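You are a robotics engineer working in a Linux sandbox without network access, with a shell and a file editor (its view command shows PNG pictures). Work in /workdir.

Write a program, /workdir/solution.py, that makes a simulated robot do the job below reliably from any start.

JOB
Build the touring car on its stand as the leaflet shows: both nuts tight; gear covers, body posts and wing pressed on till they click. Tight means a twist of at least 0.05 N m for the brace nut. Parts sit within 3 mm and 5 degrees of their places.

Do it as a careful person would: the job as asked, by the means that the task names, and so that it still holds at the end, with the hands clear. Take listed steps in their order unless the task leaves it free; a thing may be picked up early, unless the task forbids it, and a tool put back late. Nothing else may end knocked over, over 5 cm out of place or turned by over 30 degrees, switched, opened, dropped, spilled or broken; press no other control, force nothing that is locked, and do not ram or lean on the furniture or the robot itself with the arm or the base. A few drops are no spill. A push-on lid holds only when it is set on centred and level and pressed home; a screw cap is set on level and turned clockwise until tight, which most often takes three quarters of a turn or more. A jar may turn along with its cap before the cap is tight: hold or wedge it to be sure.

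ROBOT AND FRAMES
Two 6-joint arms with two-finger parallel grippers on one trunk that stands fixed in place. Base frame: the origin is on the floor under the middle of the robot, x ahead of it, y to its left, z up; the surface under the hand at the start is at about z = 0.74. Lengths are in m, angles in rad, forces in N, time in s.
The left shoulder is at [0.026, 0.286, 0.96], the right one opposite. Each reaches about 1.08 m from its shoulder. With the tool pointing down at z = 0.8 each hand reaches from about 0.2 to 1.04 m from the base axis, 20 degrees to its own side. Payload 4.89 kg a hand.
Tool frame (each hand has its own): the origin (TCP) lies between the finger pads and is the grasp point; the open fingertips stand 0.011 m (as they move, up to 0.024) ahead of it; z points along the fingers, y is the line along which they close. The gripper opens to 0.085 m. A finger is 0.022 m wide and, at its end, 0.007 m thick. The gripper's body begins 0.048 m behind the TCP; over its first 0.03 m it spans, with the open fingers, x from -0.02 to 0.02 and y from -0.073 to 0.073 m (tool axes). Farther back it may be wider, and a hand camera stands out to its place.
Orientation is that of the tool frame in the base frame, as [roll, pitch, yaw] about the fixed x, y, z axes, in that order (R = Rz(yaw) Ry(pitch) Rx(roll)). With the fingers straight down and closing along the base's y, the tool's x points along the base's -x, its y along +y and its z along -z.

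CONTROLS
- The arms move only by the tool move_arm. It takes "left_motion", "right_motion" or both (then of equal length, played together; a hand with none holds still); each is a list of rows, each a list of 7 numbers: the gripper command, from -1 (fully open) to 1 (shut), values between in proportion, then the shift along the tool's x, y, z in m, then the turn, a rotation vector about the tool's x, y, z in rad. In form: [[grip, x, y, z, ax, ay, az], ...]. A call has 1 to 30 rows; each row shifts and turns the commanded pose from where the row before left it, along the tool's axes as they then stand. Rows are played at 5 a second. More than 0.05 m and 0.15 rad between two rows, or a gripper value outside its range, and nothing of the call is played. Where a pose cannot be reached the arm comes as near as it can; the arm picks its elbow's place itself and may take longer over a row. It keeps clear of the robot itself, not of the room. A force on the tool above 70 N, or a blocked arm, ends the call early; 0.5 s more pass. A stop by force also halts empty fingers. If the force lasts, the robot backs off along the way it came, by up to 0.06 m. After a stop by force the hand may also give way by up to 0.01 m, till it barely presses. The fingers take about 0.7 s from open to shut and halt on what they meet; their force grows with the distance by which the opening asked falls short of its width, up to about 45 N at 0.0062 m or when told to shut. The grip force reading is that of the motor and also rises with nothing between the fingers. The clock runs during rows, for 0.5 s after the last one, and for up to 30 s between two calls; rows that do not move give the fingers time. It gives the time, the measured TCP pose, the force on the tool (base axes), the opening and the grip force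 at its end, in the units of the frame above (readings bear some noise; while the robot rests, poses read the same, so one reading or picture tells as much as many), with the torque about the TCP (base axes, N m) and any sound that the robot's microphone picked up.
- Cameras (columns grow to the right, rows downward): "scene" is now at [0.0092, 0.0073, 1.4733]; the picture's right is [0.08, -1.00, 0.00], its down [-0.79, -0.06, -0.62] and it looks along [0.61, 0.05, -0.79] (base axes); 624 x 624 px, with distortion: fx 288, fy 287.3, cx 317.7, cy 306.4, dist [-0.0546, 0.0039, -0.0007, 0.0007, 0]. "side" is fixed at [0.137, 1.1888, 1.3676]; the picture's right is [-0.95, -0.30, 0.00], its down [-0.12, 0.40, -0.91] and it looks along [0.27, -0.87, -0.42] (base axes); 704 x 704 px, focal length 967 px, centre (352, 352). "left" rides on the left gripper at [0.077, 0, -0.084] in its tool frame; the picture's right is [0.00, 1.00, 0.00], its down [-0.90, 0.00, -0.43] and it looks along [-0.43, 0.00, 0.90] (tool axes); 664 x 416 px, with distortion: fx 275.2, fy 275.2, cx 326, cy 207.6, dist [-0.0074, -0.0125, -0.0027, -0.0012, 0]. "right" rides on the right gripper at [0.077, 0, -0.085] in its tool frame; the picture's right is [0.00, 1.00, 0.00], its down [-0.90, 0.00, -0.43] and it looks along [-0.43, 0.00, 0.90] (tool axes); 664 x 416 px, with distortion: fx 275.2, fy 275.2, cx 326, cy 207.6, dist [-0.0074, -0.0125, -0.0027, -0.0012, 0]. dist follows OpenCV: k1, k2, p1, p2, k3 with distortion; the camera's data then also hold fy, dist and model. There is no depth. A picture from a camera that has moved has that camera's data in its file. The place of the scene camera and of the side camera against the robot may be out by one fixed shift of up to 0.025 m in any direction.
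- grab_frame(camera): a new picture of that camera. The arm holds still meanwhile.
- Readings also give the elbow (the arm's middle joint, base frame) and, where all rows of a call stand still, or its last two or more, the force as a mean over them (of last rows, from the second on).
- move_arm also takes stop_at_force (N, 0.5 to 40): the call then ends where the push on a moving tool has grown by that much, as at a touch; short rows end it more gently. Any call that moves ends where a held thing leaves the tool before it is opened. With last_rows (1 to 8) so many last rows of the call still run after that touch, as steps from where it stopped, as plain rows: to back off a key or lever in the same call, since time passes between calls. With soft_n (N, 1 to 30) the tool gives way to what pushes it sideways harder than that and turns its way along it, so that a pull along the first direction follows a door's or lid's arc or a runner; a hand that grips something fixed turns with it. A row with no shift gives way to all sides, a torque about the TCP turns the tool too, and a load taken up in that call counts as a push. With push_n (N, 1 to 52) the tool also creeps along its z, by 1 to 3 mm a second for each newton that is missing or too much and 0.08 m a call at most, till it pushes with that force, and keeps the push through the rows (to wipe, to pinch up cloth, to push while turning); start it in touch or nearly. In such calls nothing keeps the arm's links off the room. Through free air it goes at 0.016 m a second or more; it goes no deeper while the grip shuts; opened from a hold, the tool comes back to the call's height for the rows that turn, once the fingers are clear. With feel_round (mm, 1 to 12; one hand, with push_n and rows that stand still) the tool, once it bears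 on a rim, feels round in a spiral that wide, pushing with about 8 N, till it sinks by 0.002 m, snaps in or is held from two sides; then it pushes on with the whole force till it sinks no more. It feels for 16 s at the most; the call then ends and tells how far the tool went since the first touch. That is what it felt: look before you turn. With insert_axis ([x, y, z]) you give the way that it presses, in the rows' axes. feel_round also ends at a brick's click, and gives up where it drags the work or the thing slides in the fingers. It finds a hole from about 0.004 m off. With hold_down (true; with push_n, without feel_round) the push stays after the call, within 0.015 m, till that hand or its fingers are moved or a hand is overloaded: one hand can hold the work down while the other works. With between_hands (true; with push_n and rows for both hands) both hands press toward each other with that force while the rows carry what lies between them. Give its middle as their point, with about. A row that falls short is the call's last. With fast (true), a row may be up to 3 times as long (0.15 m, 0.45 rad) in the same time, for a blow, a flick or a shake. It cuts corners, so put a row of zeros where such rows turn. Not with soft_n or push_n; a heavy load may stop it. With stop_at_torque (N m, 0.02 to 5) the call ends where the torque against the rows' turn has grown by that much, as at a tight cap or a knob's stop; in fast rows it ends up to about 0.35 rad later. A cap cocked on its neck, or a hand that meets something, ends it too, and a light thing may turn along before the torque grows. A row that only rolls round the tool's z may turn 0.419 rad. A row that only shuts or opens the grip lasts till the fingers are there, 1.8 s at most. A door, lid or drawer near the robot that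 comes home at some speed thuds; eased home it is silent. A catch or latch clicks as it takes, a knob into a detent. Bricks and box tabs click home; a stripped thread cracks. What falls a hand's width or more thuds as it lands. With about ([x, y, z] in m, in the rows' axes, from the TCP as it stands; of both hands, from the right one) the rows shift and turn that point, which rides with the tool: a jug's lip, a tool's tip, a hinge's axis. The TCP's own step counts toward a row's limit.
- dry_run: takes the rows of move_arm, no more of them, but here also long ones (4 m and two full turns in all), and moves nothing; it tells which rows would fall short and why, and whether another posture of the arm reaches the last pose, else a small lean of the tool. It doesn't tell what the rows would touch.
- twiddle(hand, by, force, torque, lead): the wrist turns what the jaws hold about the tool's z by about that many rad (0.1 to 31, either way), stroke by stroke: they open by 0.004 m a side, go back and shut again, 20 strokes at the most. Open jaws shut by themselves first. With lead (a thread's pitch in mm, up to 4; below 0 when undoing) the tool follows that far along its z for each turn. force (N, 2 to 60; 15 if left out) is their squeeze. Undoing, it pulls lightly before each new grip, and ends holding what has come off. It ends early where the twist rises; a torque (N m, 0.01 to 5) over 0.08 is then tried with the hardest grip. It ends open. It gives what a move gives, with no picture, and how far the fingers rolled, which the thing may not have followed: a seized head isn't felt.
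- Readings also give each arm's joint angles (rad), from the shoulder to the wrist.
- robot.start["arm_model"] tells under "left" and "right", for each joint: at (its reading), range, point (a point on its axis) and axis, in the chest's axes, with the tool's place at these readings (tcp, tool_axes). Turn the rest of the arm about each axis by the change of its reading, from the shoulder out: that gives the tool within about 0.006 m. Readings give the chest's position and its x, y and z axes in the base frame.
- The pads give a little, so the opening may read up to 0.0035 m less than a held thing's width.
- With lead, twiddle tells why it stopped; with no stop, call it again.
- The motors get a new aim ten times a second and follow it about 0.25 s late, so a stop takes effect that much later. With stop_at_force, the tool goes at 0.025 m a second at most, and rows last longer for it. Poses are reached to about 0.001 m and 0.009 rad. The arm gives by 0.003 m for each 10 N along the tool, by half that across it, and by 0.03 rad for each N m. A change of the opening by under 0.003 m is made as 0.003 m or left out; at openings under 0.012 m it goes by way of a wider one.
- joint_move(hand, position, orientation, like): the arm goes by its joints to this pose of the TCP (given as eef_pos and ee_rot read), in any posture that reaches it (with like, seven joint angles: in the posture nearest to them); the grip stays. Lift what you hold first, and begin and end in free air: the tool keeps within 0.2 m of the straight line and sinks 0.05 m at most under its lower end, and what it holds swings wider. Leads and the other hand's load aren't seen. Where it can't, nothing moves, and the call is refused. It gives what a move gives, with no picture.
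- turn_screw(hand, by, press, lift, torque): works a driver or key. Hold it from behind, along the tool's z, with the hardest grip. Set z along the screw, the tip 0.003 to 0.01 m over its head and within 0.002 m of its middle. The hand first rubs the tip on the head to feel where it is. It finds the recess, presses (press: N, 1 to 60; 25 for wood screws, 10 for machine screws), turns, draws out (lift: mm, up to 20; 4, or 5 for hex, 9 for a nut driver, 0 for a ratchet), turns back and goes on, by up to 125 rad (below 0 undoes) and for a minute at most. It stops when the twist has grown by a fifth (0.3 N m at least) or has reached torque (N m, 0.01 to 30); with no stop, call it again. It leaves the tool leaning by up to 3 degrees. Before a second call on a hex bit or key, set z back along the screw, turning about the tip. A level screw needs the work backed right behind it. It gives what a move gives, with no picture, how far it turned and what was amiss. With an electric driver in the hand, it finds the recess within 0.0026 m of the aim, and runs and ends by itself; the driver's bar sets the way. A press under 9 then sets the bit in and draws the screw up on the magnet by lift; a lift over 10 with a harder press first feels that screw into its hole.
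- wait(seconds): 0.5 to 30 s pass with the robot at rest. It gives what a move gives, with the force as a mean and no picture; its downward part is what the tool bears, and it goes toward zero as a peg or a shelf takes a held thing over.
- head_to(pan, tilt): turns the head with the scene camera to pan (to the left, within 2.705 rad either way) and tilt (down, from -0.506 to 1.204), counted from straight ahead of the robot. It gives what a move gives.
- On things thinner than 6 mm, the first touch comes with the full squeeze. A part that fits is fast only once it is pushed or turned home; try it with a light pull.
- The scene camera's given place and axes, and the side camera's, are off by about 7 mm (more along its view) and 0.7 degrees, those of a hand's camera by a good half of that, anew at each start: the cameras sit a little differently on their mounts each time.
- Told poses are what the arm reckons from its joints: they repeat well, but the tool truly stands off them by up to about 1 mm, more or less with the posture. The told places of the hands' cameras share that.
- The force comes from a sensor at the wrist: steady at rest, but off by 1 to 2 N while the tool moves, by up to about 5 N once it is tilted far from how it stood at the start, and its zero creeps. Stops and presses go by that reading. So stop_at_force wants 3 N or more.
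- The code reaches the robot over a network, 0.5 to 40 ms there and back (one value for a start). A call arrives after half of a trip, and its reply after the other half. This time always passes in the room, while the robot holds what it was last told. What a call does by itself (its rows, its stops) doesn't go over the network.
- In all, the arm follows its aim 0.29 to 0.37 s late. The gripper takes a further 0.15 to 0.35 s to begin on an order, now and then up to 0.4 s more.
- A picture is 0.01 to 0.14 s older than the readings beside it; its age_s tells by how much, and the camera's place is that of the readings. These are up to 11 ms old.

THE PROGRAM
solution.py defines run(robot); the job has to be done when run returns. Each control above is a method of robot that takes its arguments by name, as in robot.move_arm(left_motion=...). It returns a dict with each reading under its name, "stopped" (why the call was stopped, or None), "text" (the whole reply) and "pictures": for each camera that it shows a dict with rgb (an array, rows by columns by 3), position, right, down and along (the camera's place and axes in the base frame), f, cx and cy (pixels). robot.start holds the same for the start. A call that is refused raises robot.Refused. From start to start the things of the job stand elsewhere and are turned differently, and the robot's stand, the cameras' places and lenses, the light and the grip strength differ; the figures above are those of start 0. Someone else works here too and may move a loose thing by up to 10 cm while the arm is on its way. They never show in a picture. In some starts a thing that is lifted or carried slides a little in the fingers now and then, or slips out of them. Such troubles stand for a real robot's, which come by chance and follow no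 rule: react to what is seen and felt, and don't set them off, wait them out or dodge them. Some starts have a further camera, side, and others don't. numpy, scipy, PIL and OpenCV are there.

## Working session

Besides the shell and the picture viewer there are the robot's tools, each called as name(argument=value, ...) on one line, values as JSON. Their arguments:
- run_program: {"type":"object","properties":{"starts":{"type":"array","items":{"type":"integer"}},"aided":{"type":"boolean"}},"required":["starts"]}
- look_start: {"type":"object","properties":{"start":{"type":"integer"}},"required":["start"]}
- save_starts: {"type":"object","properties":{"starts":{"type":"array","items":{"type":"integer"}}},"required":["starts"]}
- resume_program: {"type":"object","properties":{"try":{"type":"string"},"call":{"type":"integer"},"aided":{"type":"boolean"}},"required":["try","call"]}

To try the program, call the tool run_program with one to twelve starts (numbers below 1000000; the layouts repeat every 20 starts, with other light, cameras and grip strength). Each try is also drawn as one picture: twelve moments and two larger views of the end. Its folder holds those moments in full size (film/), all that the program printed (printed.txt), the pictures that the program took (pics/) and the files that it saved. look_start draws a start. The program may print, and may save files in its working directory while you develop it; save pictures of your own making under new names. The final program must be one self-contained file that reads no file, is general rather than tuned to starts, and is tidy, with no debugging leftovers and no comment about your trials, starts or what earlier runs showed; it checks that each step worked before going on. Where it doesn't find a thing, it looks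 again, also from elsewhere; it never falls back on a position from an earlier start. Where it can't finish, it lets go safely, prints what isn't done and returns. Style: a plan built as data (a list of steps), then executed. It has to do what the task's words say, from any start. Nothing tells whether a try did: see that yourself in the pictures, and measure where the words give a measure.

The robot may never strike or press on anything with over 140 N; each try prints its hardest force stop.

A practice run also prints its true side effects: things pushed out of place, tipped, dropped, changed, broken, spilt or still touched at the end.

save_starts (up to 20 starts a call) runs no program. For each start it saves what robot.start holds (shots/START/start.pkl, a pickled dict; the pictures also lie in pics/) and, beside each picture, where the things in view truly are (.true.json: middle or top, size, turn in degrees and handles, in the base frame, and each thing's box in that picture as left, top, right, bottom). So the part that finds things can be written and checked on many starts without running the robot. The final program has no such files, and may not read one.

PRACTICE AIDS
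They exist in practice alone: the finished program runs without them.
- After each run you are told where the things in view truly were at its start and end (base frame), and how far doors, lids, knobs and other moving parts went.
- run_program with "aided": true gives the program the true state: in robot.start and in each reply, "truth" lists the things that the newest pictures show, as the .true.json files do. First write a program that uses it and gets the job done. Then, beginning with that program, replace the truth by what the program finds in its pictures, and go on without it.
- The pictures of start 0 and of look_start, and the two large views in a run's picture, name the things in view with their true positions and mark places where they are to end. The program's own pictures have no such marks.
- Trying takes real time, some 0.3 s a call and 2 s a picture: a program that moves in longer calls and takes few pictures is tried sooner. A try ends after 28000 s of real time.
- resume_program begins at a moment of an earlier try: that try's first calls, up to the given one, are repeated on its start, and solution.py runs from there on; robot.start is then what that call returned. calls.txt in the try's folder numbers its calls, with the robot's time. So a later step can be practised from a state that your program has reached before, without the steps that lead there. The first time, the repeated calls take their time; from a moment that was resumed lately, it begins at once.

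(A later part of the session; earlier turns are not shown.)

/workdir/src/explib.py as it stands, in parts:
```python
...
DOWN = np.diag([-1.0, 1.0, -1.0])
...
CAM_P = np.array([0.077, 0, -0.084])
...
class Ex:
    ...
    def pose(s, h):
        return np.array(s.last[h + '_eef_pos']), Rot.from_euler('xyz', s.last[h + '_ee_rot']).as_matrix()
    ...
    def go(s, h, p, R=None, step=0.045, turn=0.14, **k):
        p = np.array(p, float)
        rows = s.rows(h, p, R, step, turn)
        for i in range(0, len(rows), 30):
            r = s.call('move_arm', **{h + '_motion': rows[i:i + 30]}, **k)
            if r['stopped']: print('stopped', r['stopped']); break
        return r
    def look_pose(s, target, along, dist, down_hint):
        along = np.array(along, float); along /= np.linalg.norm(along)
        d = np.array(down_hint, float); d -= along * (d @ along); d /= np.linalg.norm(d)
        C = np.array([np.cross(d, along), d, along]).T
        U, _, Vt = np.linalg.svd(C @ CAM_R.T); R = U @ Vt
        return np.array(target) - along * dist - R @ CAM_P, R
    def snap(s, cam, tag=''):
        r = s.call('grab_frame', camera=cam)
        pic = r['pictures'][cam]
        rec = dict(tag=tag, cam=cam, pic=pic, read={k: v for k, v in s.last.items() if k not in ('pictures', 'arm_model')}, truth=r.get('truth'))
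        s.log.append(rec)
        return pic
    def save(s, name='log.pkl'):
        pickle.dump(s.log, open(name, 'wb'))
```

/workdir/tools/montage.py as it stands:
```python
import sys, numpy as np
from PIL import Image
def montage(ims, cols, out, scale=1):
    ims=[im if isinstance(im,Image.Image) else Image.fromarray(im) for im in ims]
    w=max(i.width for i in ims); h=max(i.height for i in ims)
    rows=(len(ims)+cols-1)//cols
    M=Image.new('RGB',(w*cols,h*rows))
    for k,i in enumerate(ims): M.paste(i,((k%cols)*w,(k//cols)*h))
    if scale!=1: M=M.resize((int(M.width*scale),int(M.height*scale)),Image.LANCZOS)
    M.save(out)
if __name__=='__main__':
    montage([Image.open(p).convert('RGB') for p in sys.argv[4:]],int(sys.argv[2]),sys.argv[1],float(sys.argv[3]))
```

View /workdir/tmp/a.png

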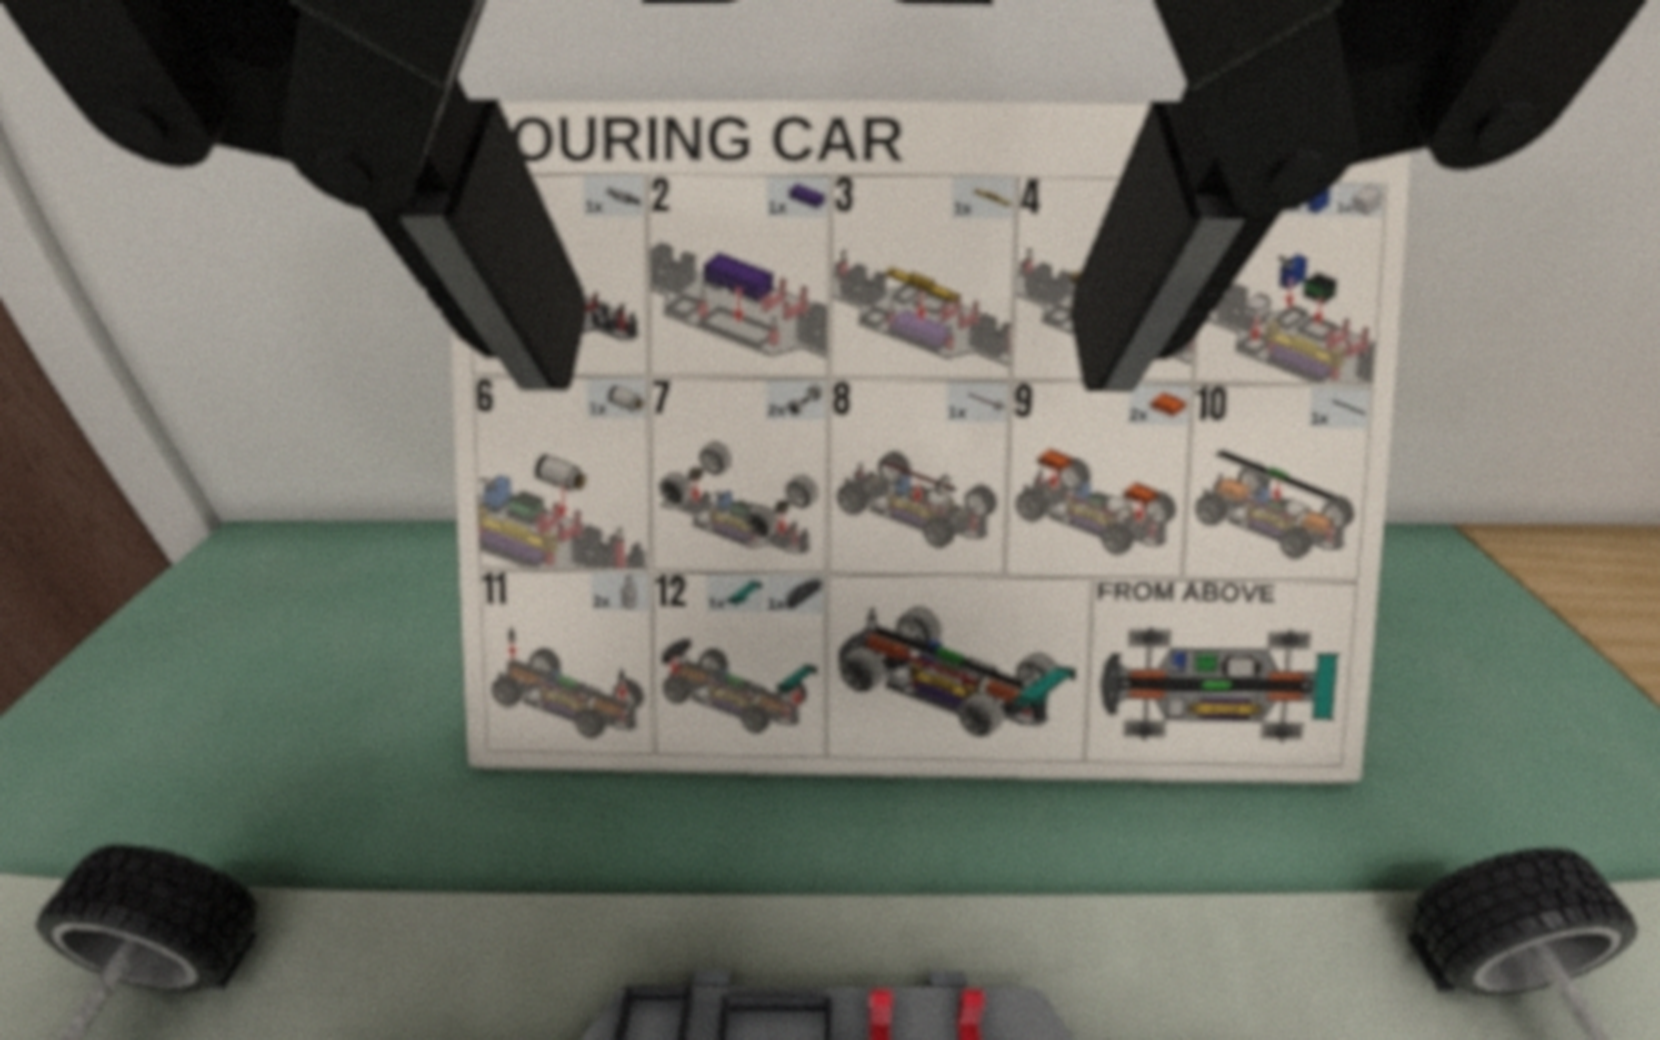

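View /workdir/tmp/b.png

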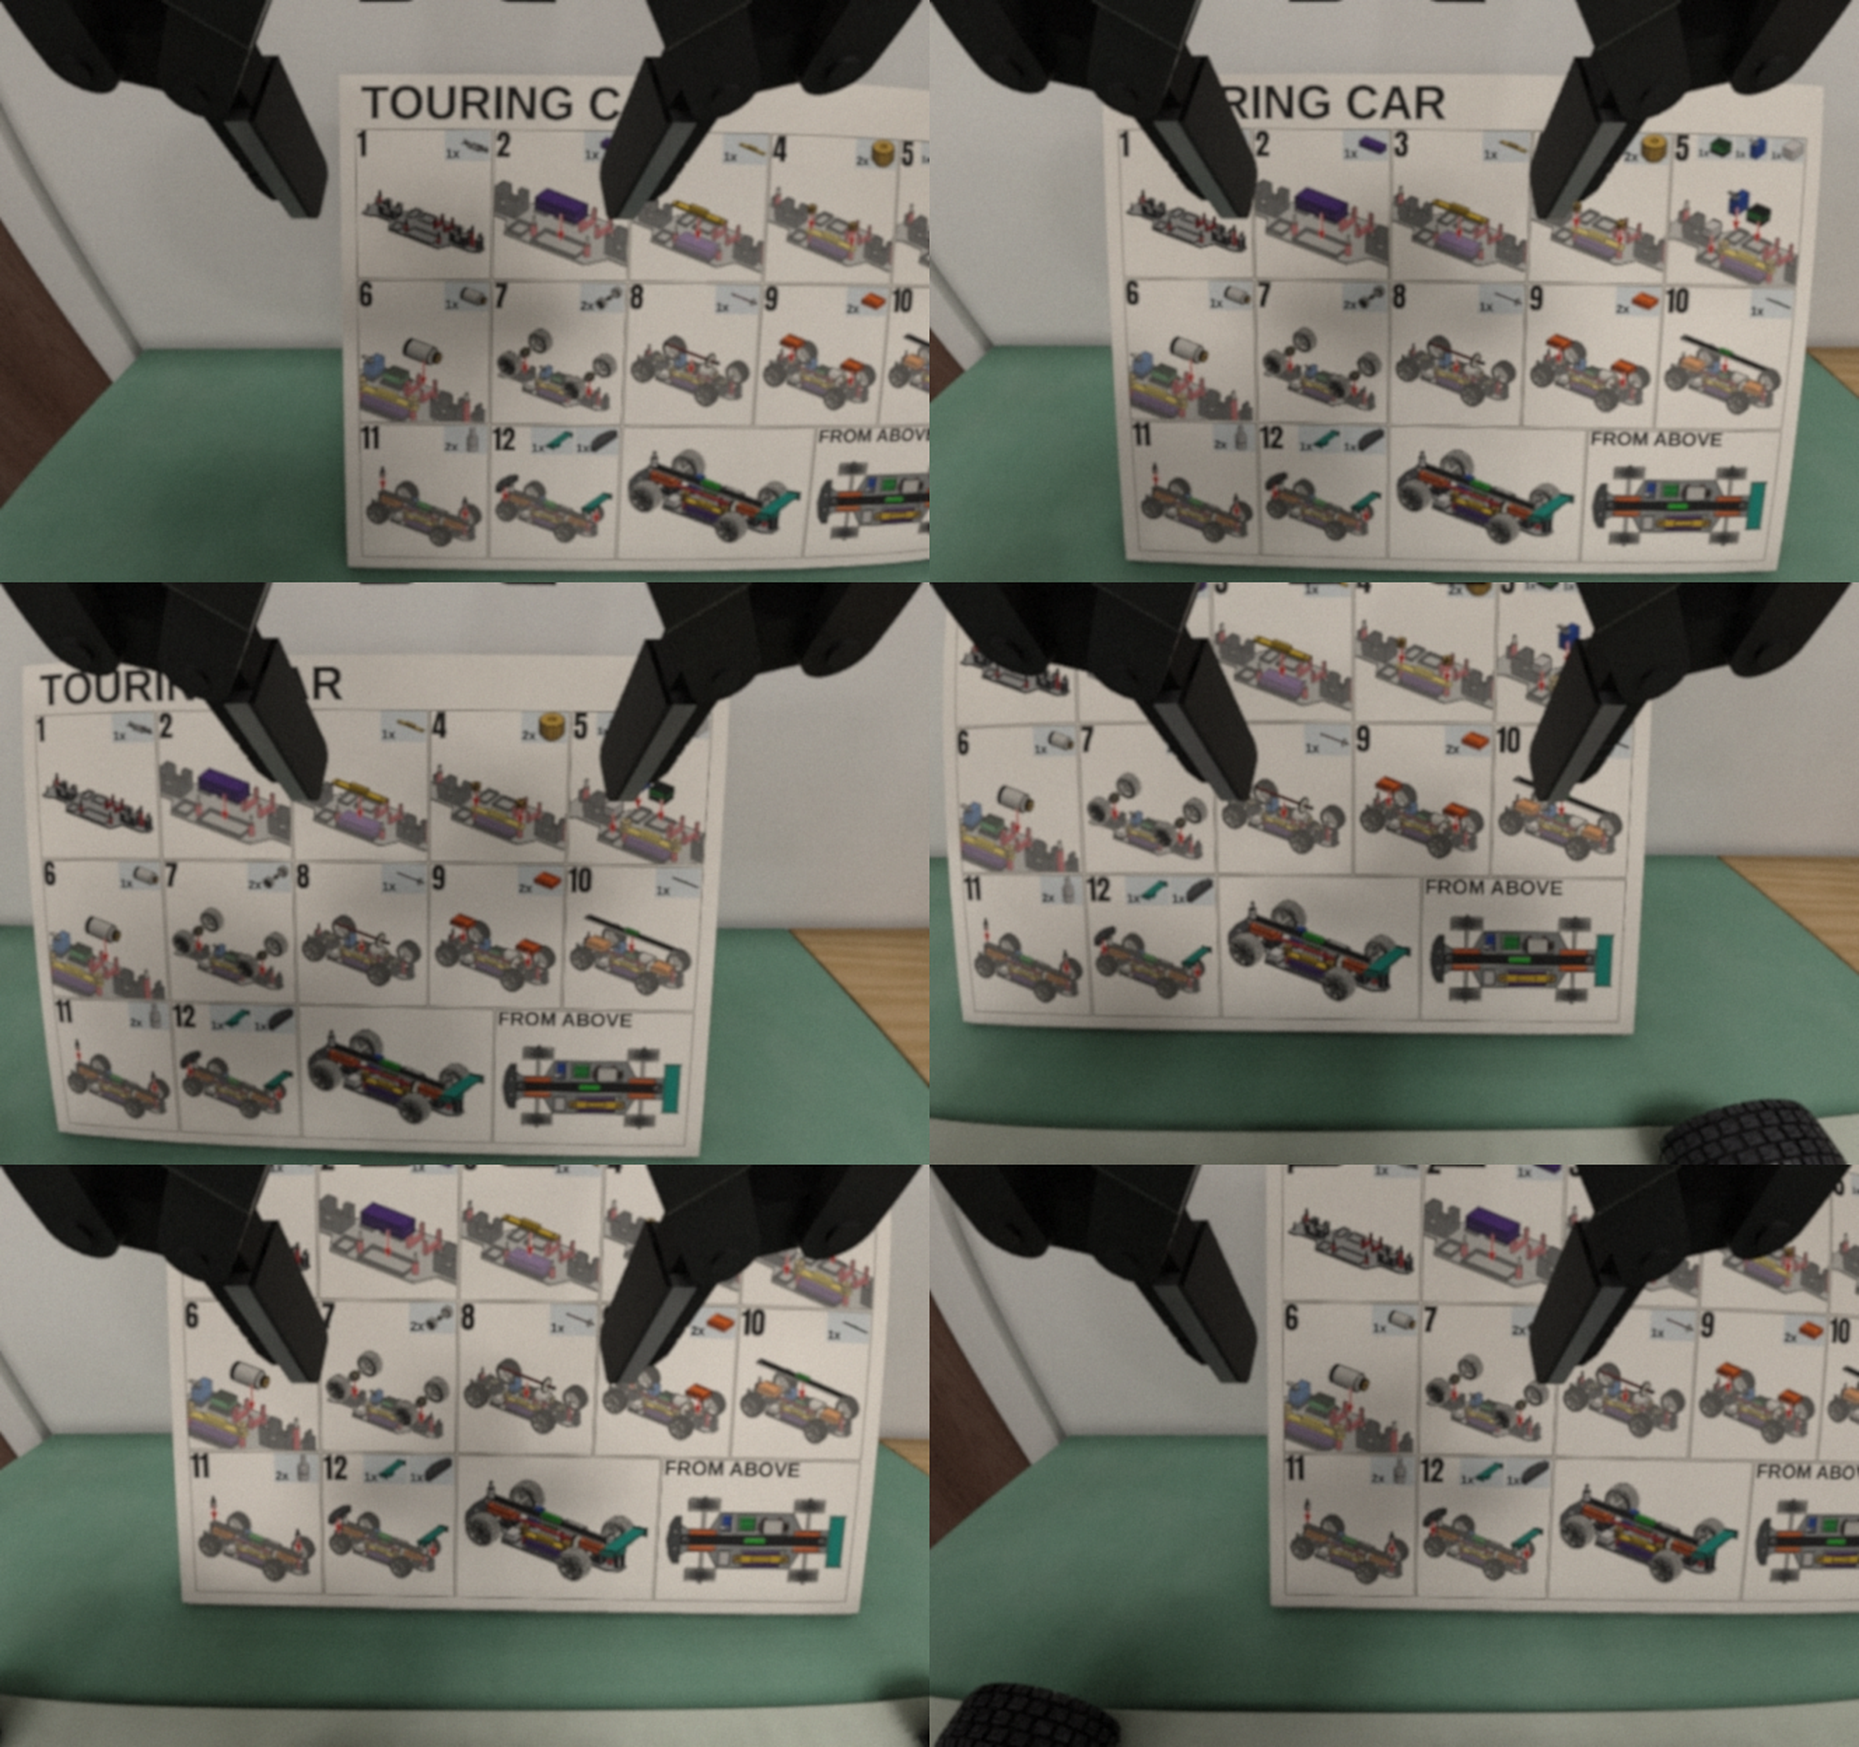

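```bash
cd /workdir; python3 - <<'E'
import pickle,cv2,numpy as np
for s in range(20):
    d=pickle.load(open(f'shots/{s}/start.pkl','rb'))
    o=[]
    for c in ('left','right'):
        p=d['pictures'][c]; g=cv2.cvtColor(p['rgb'],cv2.COLOR_RGB2GRAY).astype(np.float32)
        g1=cv2.GaussianBlur(g,(0,0),0.7); g2=cv2.GaussianBlur(g,(0,0),2.0)
        m=lambda a: np.percentile(np.hypot(cv2.Sobel(a,cv2.CV_32F,1,0),cv2.Sobel(a,cv2.CV_32F,0,1)),99.5)
        o.append(f"{c} sharp {m(g1)/m(g2):.2f} noise {np.median(np.abs(g-g1)):.2f} mean {g.mean():.0f} f {p['f']} {p['fy']} c {p['cx']},{p['cy']} {p['dist'][:2]}")
    print(s,list(d['pictures']),d['left_eef_pos'],d['right_eef_pos'],d['head pan, tilt'],d['chest position'],'\n    ',o[0],'\n    ',o[1], d['pictures']['left']['rgb'].shape, d['pictures']['scene']['position'])
E
python3 tools/montage.py tmp/a.png 5 0.6 shots/{0..19}/pics/000_scene.png
```

```text
0 ['scene', 'right', 'left', 'side'] [0.5374, 0.1593, 1.0584] [0.5774, -0.316, 1.0564] [0.077, 0.908] [-0.0, -0.0, 0.96] 
     left sharp 1.56 noise 0.64 mean 106 f 275.2 275.2 c 326.0,207.6 [-0.0074 -0.0125] 
     right sharp 1.78 noise 0.69 mean 91 f 275.2 275.2 c 326.0,207.6 [-0.0074 -0.0125] (416, 664, 3) [0.0092 0.0073 1.4733]
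1 ['scene', 'right', 'left', 'side'] [0.56, 0.0223, 1.0337] [0.5035, -0.5429, 1.1009] [-0.248, 0.773] [-0.0001, 0.0001, 0.9601] 
     left sharp 2.07 noise 0.64 mean 102 f 275.2 275.2 c 326.0,207.6 [-0.0074 -0.0125] 
     right sharp 1.72 noise 0.73 mean 112 f 275.2 275.2 c 326.0,207.6 [-0.0074 -0.0125] (416, 664, 3) [ 0.0164 -0.0259  1.4869]
2 ['scene', 'right', 'left', 'side'] [0.5278, 0.1869, 1.0166] [0.5222, -0.203, 1.0634] [0.054, 0.981] [0.0001, 0.0002, 0.96] 
     left sharp 1.65 noise 0.65 mean 103 f 275.2 275.2 c 326.0,207.6 [-0.0074 -0.0125] 
     right sharp 1.85 noise 0.99 mean 117 f 275.2 275.2 c 326.0,207.6 [-0.0074 -0.0125] (416, 664, 3) [0.0031 0.0048 1.4665]
3 ['scene', 'right', 'left', 'side'] [0.6916, 0.2359, 1.0168] [0.6434, -0.4392, 1.1111] [0.162, 0.658] [0.0, 0.0001, 0.96] 
     left sharp 1.57 noise 0.39 mean 92 f 275.2 275.2 c 326.0,207.6 [-0.0074 -0.0125] 
     right sharp 1.89 noise 0.46 mean 88 f 275.2 275.2 c 326.0,207.6 [-0.0074 -0.0125] (416, 664, 3) [0.0252 0.0181 1.4993]
4 ['scene', 'right', 'left', 'side'] [0.6178, 0.149, 1.0346] [0.5697, -0.4992, 1.1027] [-0.122, 0.738] [-0.0, -0.0001, 0.9601] 
     left sharp 1.64 noise 0.96 mean 100 f 275.2 275.2 c 326.0,207.6 [-0.0074 -0.0125] 
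     right sharp 1.78 noise 0.62 mean 120 f 275.2 275.2 c 326.0,207.6 [-0.0074 -0.0125] (416, 664, 3) [ 0.0212 -0.0131  1.4906]
5 ['scene', 'right', 'left', 'side'] [0.5584, 0.0461, 1.0687] [0.539, -0.4819, 1.1011] [-0.12, 0.831] [0.0, -0.0001, 0.96] 
     left sharp 1.76 noise 0.85 mean 103 f 275.2 275.2 c 326.0,207.6 [-0.0074 -0.0125] 
     right sharp 1.77 noise 0.70 mean 110 f 275.2 275.2 c 326.0,207.6 [-0.0074 -0.0125] (416, 664, 3) [ 0.0148 -0.0122  1.4809]
6 ['scene', 'right', 'left', 'side'] [0.5544, 0.0868, 1.1097] [0.632, -0.4905, 1.1117] [-0.155, 0.916] [0.0001, 0.0001, 0.96] 
     left sharp 1.88 noise 0.51 mean 96 f 275.2 275.2 c 326.0,207.6 [-0.0074 -0.0125] 
     right sharp 2.01 noise 0.58 mean 94 f 275.2 275.2 c 326.0,207.6 [-0.0074 -0.0125] (416, 664, 3) [ 0.0076 -0.0147  1.4725]
7 ['scene', 'right', 'left', 'side'] [0.5508, 0.1008, 1.0849] [0.4939, -0.3702, 1.1103] [-0.091, 0.846] [-0.0001, 0.0, 0.9599] 
     left sharp 1.56 noise 0.43 mean 96 f 275.2 275.2 c 326.0,207.6 [-0.0074 -0.0125] 
     right sharp 1.75 noise 0.57 mean 111 f 275.2 275.2 c 326.0,207.6 [-0.0074 -0.0125] (416, 664, 3) [ 0.0138 -0.0091  1.4792]
8 ['scene', 'right', 'left', 'side'] [0.54, 0.1502, 1.0172] [0.5577, -0.2855, 1.0648] [0.017, 0.883] [0.0001, -0.0001, 0.96] 
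     left sharp 1.90 noise 0.46 mean 111 f 275.2 275.2 c 326.0,207.6 [-0.0074 -0.0125] 
     right sharp 1.92 noise 0.51 mean 103 f 275.2 275.2 c 326.0,207.6 [-0.0074 -0.0125] (416, 664, 3) [0.0115 0.0018 1.4757]
9 ['scene', 'right', 'left', 'side'] [0.5505, 0.1057, 1.0515] [0.5291, -0.3338, 1.0341] [-0.028, 0.627] [-0.0001, 0.0001, 0.9601] 
     left sharp 1.83 noise 0.51 mean 104 f 275.2 275.2 c 326.0,207.6 [-0.0074 -0.0125] 
     right sharp 1.85 noise 0.77 mean 108 f 275.2 275.2 c 326.0,207.6 [-0.0074 -0.0125] (416, 664, 3) [ 0.0283 -0.0032  1.5029]
10 ['scene', 'right', 'left', 'side'] [0.5578, 0.0545, 1.03] [0.579, -0.5382, 1.0056] [-0.106, 0.787] [0.0001, 0.0001, 0.9599] 
     left sharp 1.80 noise 0.49 mean 115 f 275.2 275.2 c 326.0,207.6 [-0.0074 -0.0125] 
     right sharp 1.79 noise 0.63 mean 122 f 275.2 275.2 c 326.0,207.6 [-0.0074 -0.0125] (416, 664, 3) [ 0.018  -0.0111  1.4853]
11 ['scene', 'right', 'left', 'side'] [0.605, 0.2322, 1.0576] [0.5757, -0.2921, 1.0197] [0.058, 0.674] [0.0, 0.0001, 0.9601] 
     left sharp 1.70 noise 0.55 mean 103 f 275.2 275.2 c 326.0,207.6 [-0.0074 -0.0125] 
     right sharp 2.01 noise 0.51 mean 106 f 275.2 275.2 c 326.0,207.6 [-0.0074 -0.0125] (416, 664, 3) [0.0256 0.0065 1.4978]
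12 ['scene', 'right', 'left', 'side'] [0.558, 0.0528, 1.065] [0.6323, -0.3842, 1.0094] [0.005, 1.037] [0.0, 0.0, 0.96] 
     left sharp 1.81 noise 0.62 mean 94 f 275.2 275.2 c 326.0,207.6 [-0.0074 -0.0125] 
     right sharp 1.86 noise 0.62 mean 93 f 275.2 275.2 c 326.0,207.6 [-0.0074 -0.0125] (416, 664, 3) [-1.9000e-03  4.0000e-04  1.4617e+00]
13 ['scene', 'right', 'left', 'side'] [0.5383, 0.1546, 1.0273] [0.6891, -0.3552, 1.0182] [0.021, 0.897] [0.0, 0.0002, 0.9601] 
     left sharp 1.65 noise 0.88 mean 100 f 275.2 275.2 c 326.0,207.6 [-0.0074 -0.0125] 
     right sharp 1.84 noise 1.06 mean 109 f 275.2 275.2 c 326.0,207.6 [-0.0074 -0.0125] (416, 664, 3) [0.0104 0.002  1.4743]
14 ['scene', 'right', 'left', 'side'] [0.5604, 0.0283, 1.019] [0.5852, -0.446, 1.082] [-0.216, 0.822] [-0.0001, -0.0001, 0.9598] 
     left sharp 2.01 noise 0.50 mean 90 f 275.2 275.2 c 326.0,207.6 [-0.0074 -0.0125] 
     right sharp 1.91 noise 0.68 mean 98 f 275.2 275.2 c 326.0,207.6 [-0.0074 -0.0125] (416, 664, 3) [ 0.0138 -0.022   1.4818]
15 ['scene', 'right', 'left', 'side'] [0.556, 0.0689, 1.0512] [0.607, -0.3809, 1.0058] [-0.11, 0.756] [0.0001, -0.0001, 0.96] 
     left sharp 2.01 noise 0.45 mean 98 f 275.2 275.2 c 326.0,207.6 [-0.0074 -0.0125] 
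     right sharp 1.98 noise 0.75 mean 97 f 275.2 275.2 c 326.0,207.6 [-0.0074 -0.0125] (416, 664, 3) [ 0.0202 -0.0118  1.4888]
16 ['scene', 'right', 'left', 'side'] [0.5577, 0.0575, 1.0506] [0.5354, -0.4116, 1.0794] [-0.206, 1.018] [-0.0, 0.0, 0.96] 
     left sharp 2.13 noise 0.54 mean 117 f 275.2 275.2 c 326.0,207.6 [-0.0074 -0.0125] 
     right sharp 2.00 noise 0.48 mean 107 f 275.2 275.2 c 326.0,207.6 [-0.0074 -0.0125] (416, 664, 3) [-0.0018 -0.0176  1.4634]
17 ['scene', 'right', 'left', 'side'] [0.5601, 0.2083, 1.0629] [0.623, -0.3595, 1.1129] [-0.054, 0.796] [0.0, -0.0, 0.9601] 
     left sharp 1.92 noise 0.76 mean 101 f 275.2 275.2 c 326.0,207.6 [-0.0074 -0.0125] 
     right sharp 1.87 noise 0.64 mean 108 f 275.2 275.2 c 326.0,207.6 [-0.0074 -0.0125] (416, 664, 3) [ 0.0179 -0.0055  1.4846]
18 ['scene', 'right', 'left', 'side'] [0.6176, 0.1952, 1.073] [0.579, -0.3617, 1.0521] [0.15, 0.829] [-0.0, 0.0, 0.9599] 
     left sharp 1.75 noise 0.72 mean 108 f 275.2 275.2 c 326.0,207.6 [-0.0074 -0.0125] 
     right sharp 1.75 noise 0.45 mean 122 f 275.2 275.2 c 326.0,207.6 [-0.0074 -0.0125] (416, 664, 3) [0.0145 0.0153 1.4812]
19 ['scene', 'right', 'left', 'side'] [0.5506, 0.1042, 1.0639] [0.5414, -0.2915, 1.0532] [0.093, 0.871] [0.0, 0.0, 0.9599] 
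     left sharp 1.77 noise 0.95 mean 138 f 275.2 275.2 c 326.0,207.6 [-0.0074 -0.0125] 
     right sharp 1.96 noise 0.76 mean 129 f 275.2 275.2 c 326.0,207.6 [-0.0074 -0.0125] (416, 664, 3) [0.012  0.0091 1.477 ]
```

View /workdir/tmp/a.png

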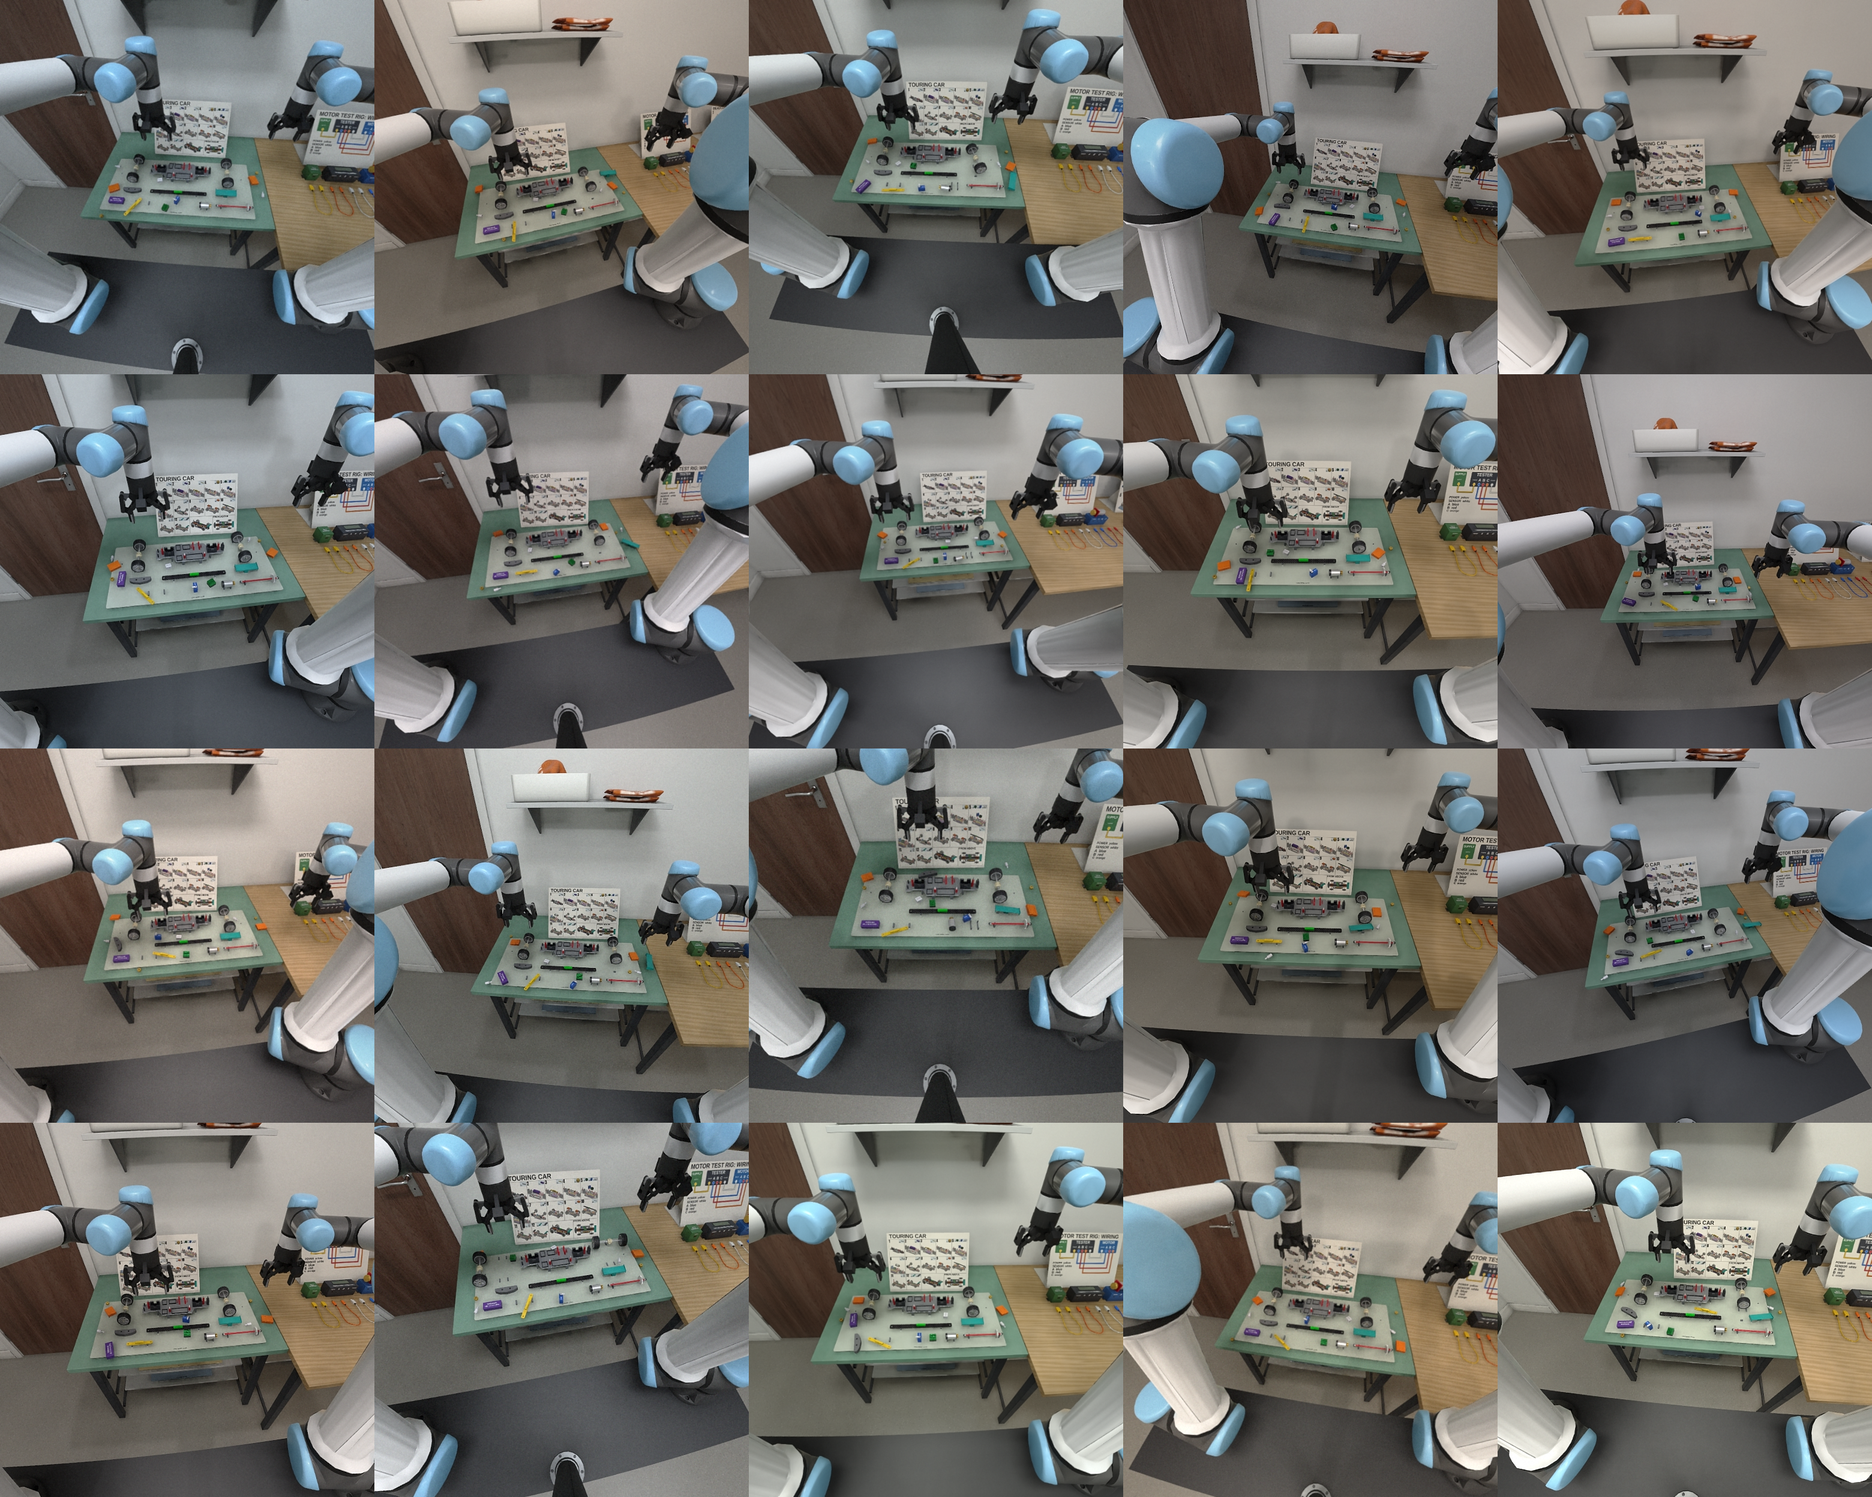

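```bash
cd /workdir; python3 tools/montage.py tmp/a.png 2 1.4 shots/16/pics/000_{left,right,side,scene}.png
```

```text
(no output)
```

View /workdir/tmp/a.png

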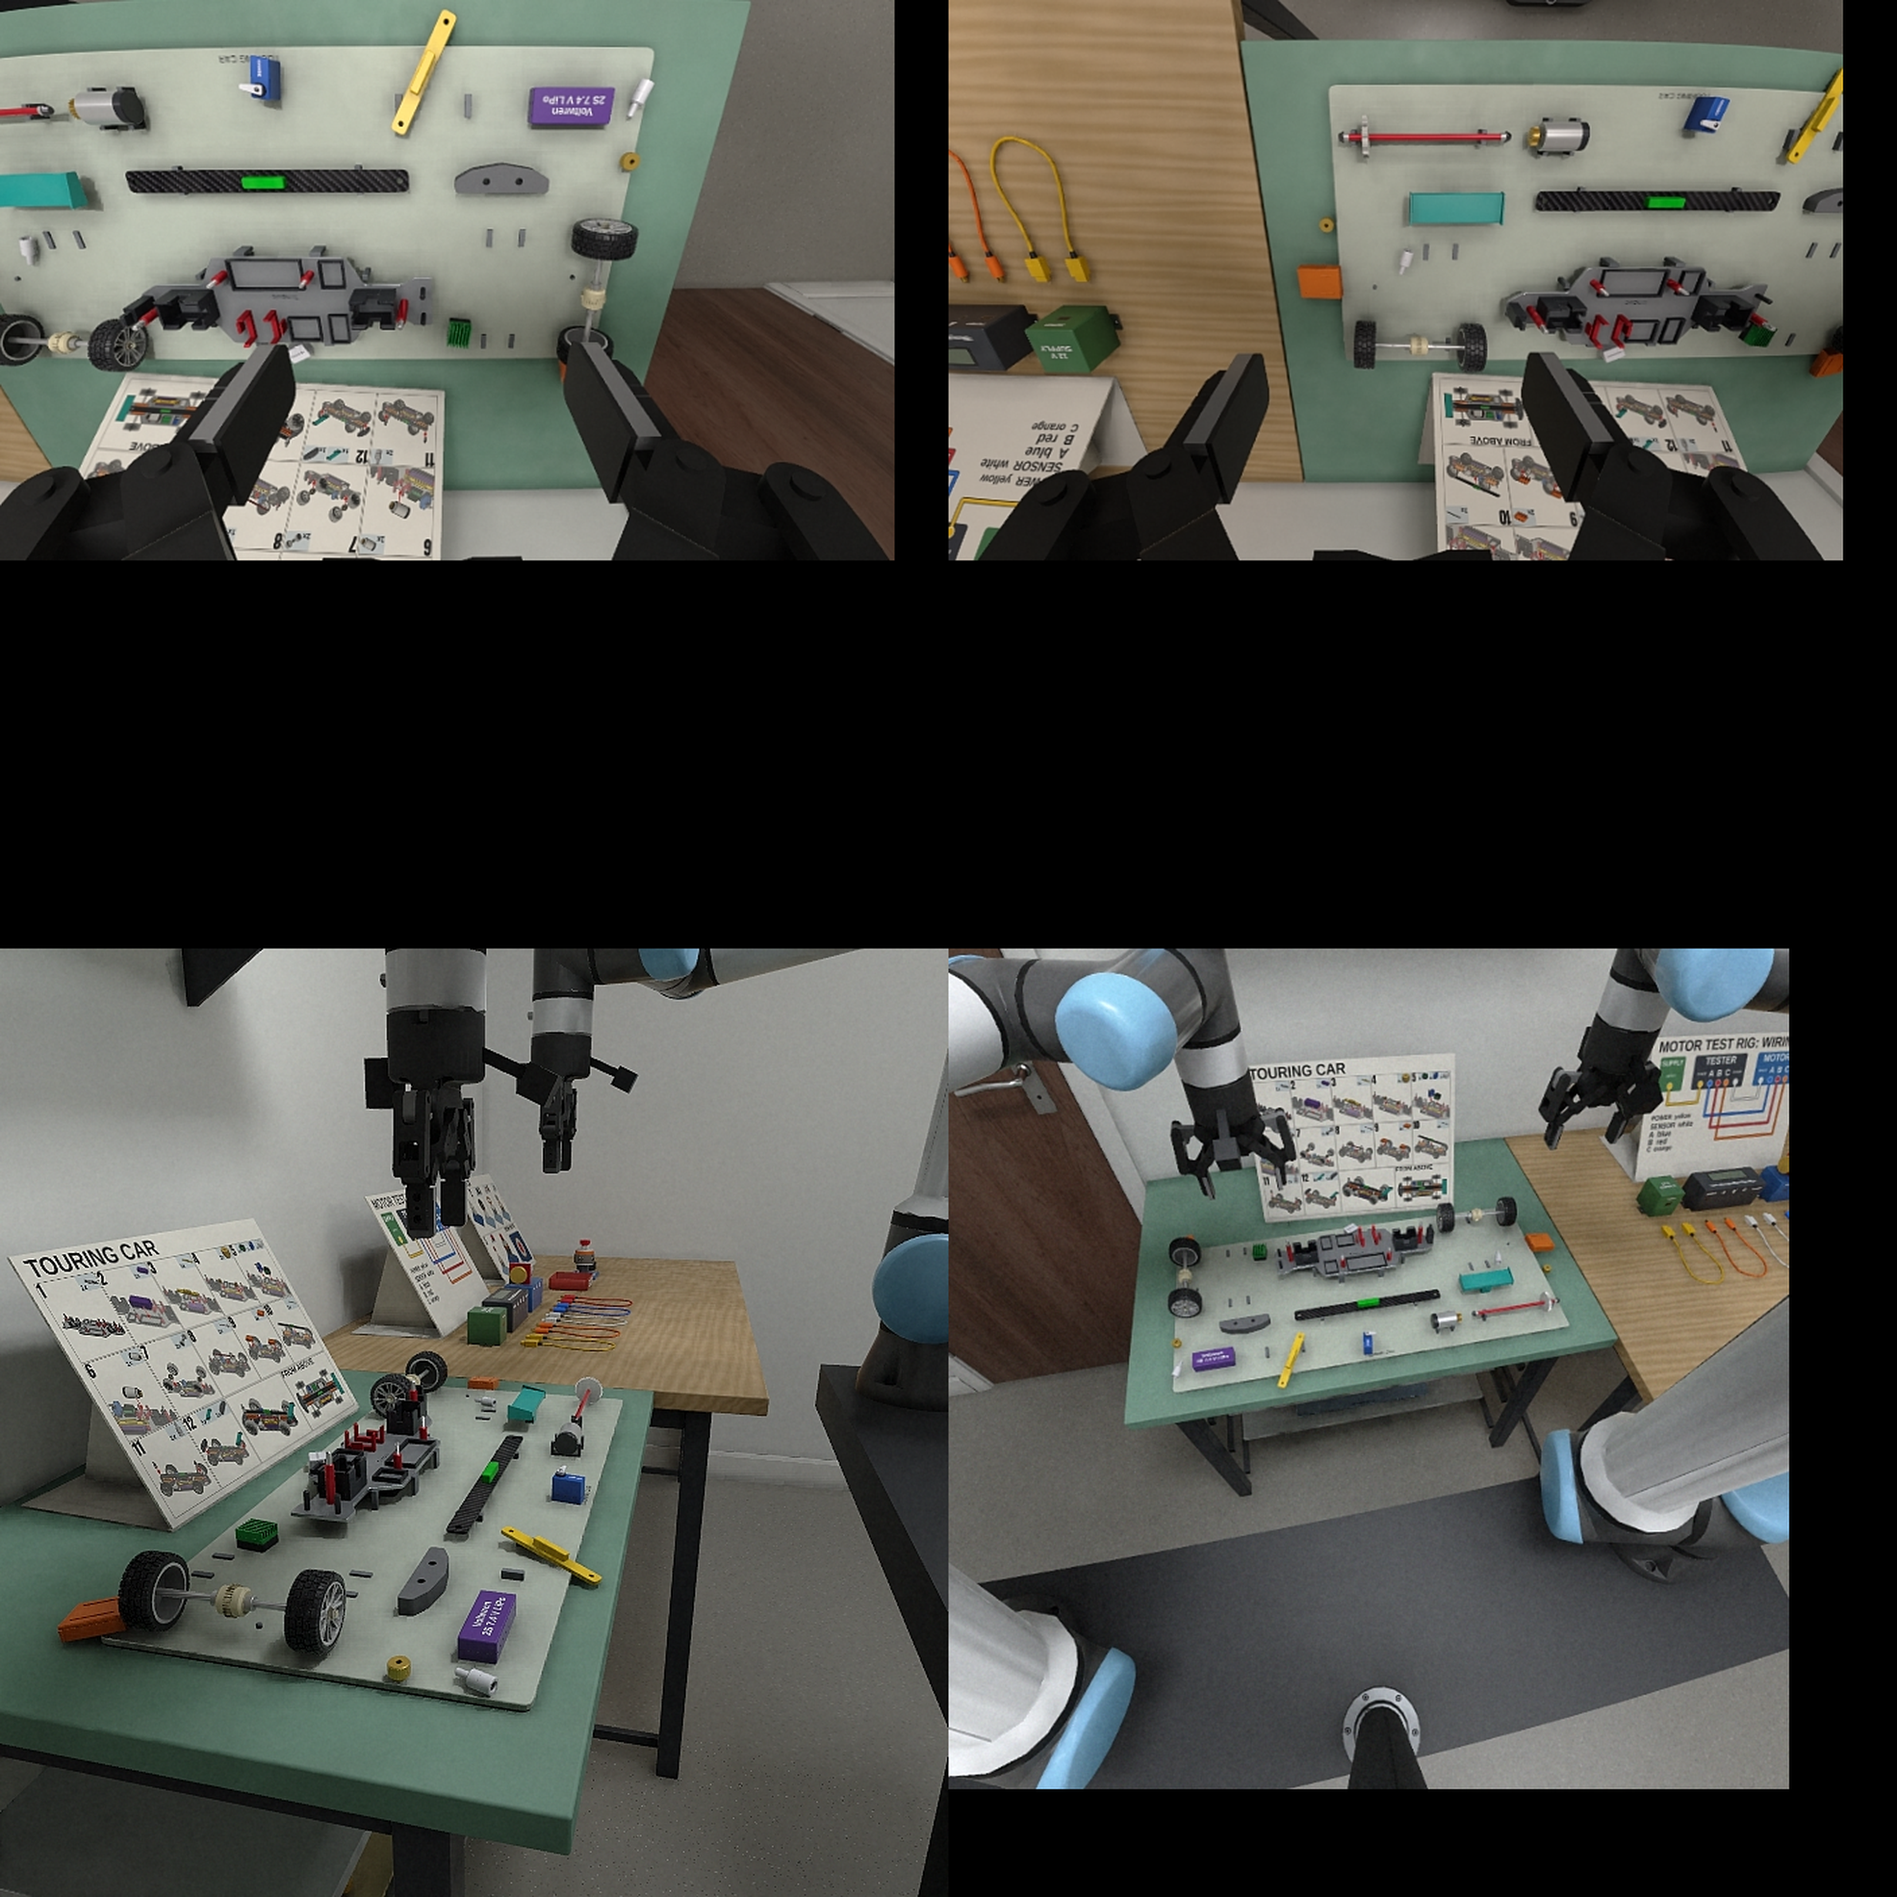

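```bash
cd /workdir; cat > src/e2.py <<'E'
def view(e, h, tgt, az, el, dist, tag, zmin=0.835):
    a, l = math.radians(az), math.radians(el)
    hor = np.array([math.cos(a), math.sin(a), 0])
    along = hor * math.sin(l) + np.array([0, 0, -math.cos(l)])
    dn = hor * math.cos(l) + np.array([0, 0, math.sin(l)])
    while True:
        p, R = e.look_pose(tgt, along, dist, dn)
        if (p + R[:, 2] * 0.012)[2] >= zmin and (p + R @ CAM_P)[2] > zmin + 0.015: break
        dist += 0.004
    r = e.go(h, p, R)
    err = np.linalg.norm(e.pose(h)[0] - p)
    if err > 0.004: print('short', tag, az, el, err)
    e.snap(h, f'{tag} az{az} el{el}')

def run(robot):
    e = Ex(robot)
    e.go('right', [0.4, -0.78, 1.15], DOWN)
    ox, oy = 0.682, -0.108
    h = 'left'
    # leaflet
    n = np.array([0.85, 0, -0.52])
    e.go(h, [0.7, -0.108, 1.0], DOWN)
    for z, x in ((0.90, 0.925), (0.84, 0.89), (0.785, 0.855)):
        ys = [0.11, 0.055, 0, -0.055, -0.11]
        if z == 0.84: ys = ys[::-1]
        for y in ys:
            p, R = e.look_pose([x, oy + y, z], n if z > 0.8 else [0.7, 0, -0.7], 0.15, [0.52, 0, 0.85])
            r = e.go(h, p, R, stop_at_force=8) if y == ys[0] else e.go(h, p, R)
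            e.snap(h, 'leaflet')
    e.go(h, [0.68, -0.2, 0.95], None)
    Y = [-0.15, -0.10, -0.04, 0.02, 0.09, 0.15]
    k = 0
    for az, el in [(0, 0), (0, 35), (0, 68), (45, 55), (90, 55), (90, 15), (135, 40), (90, 30), (0, 20), (-45, 55), (-90, 55), (-90, 15), (-135, 40), (-178, 40)]:
        ys = Y if k % 2 == 0 else Y[::-1]
        if (az, el) in [(90, 30), (0, 20)]: ys = [0.0]
        else: k += 1
        for y in ys:
            view(e, h, [ox, oy + y, 0.78], az, el, 0.13, f'chassis {y}')
    e.save()
E
cat src/explib.py src/e2.py > solution.py
```

```text
(no output)
```

run_program(starts=[16])

```text
start 16: the program ran to its end; ended at 130 s after 181 calls; force stops 0; side effects: none; picture: runs/004_start16/film.png
truly, at the start (base frame, m): drive battery middle [0.485, 0.182, 0.757], turned -90.0 degrees; battery brace middle [0.459, 0.048, 0.758], turned 153.0 degrees; receiver middle [0.757, -0.11, 0.756], turned -153.0 degrees; steering servo middle [0.462, -0.093, 0.764], turned 80.0 degrees; speed control middle [0.731, 0.085, 0.758], turned -7.0 degrees; drive motor middle [0.484, -0.241, 0.765], turned -90.0 degrees; wheel axle middle [0.673, 0.229, 0.778], turned -89.0 degrees; wheel axle middle [0.731, -0.375, 0.778], turned -2.0 degrees; drive shaft middle [0.484, -0.376, 0.769], turned -90.0 degrees; top deck middle [0.552, -0.108, 0.762], turned -90.0 degrees; foam bumper middle [0.55, 0.124, 0.756], turned 0.0 degrees; brace nut middle [0.534, 0.249, 0.754], turned 101.0 degrees; brace nut middle [0.581, -0.484, 0.746], turned 30.0 degrees; gear cover middle [0.787, 0.237, 0.753], turned -165.0 degrees; gear cover middle [0.653, -0.497, 0.751], turned 92.0 degrees; body post middle [0.479, 0.246, 0.754], turned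 70.0 degrees
truly, at the end (base frame, m): drive battery middle [0.485, 0.182, 0.757], turned -90.0 degrees; battery brace middle [0.459, 0.048, 0.758], turned 153.0 degrees; receiver middle [0.757, -0.11, 0.756], turned -153.0 degrees; steering servo middle [0.462, -0.093, 0.764], turned 80.0 degrees; speed control middle [0.731, 0.085, 0.758], turned -7.0 degrees; drive motor middle [0.484, -0.241, 0.765], turned -90.0 degrees; wheel axle middle [0.673, 0.229, 0.778], turned -89.0 degrees; wheel axle middle [0.731, -0.375, 0.778], turned -2.0 degrees; drive shaft middle [0.484, -0.376, 0.769], turned -90.0 degrees; top deck middle [0.552, -0.108, 0.762], turned -90.0 degrees; foam bumper middle [0.55, 0.124, 0.756], turned 0.0 degrees; brace nut middle [0.534, 0.249, 0.754], turned 101.0 degrees; brace nut middle [0.581, -0.484, 0.746], turned 30.0 degrees; gear cover middle [0.787, 0.237, 0.753], turned -165.0 degrees; gear cover middle [0.653, -0.497, 0.751], turned 92.0 degrees; body post middle [0.479, 0.246, 0.754], turned 70.0 degrees
short chassis -0.15 0 0 0.06824845007565056
short chassis -0.1 0 0 0.060278271864323565
short chassis -0.04 0 0 0.08234712731738172
short chassis 0.02 0 0 0.03253913808974373
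short chassis -0.15 45 55 0.0211729723851444
short chassis -0.15 90 55 0.0422565380607522
short chassis -0.1 90 55 0.031110520573231583
short chassis -0.04 90 55 0.07232452878716387
short chassis -0.15 135 40 0.019222097055753975
short chassis -0.1 135 40 0.031103309345156017
short chassis -0.04 135 40 0.0213115244291814
short chassis -0.1 -90 15 0.014578867658436526
short chassis -0.15 -90 15 0.0627750515167644
short chassis -0.1 -178 40 0.034135944799449786
short chassis -0.15 -178 40 0.08194056338498243
```

```bash
ls /workdir/runs
```

```text
002_start1
003_start0
004_start16
```

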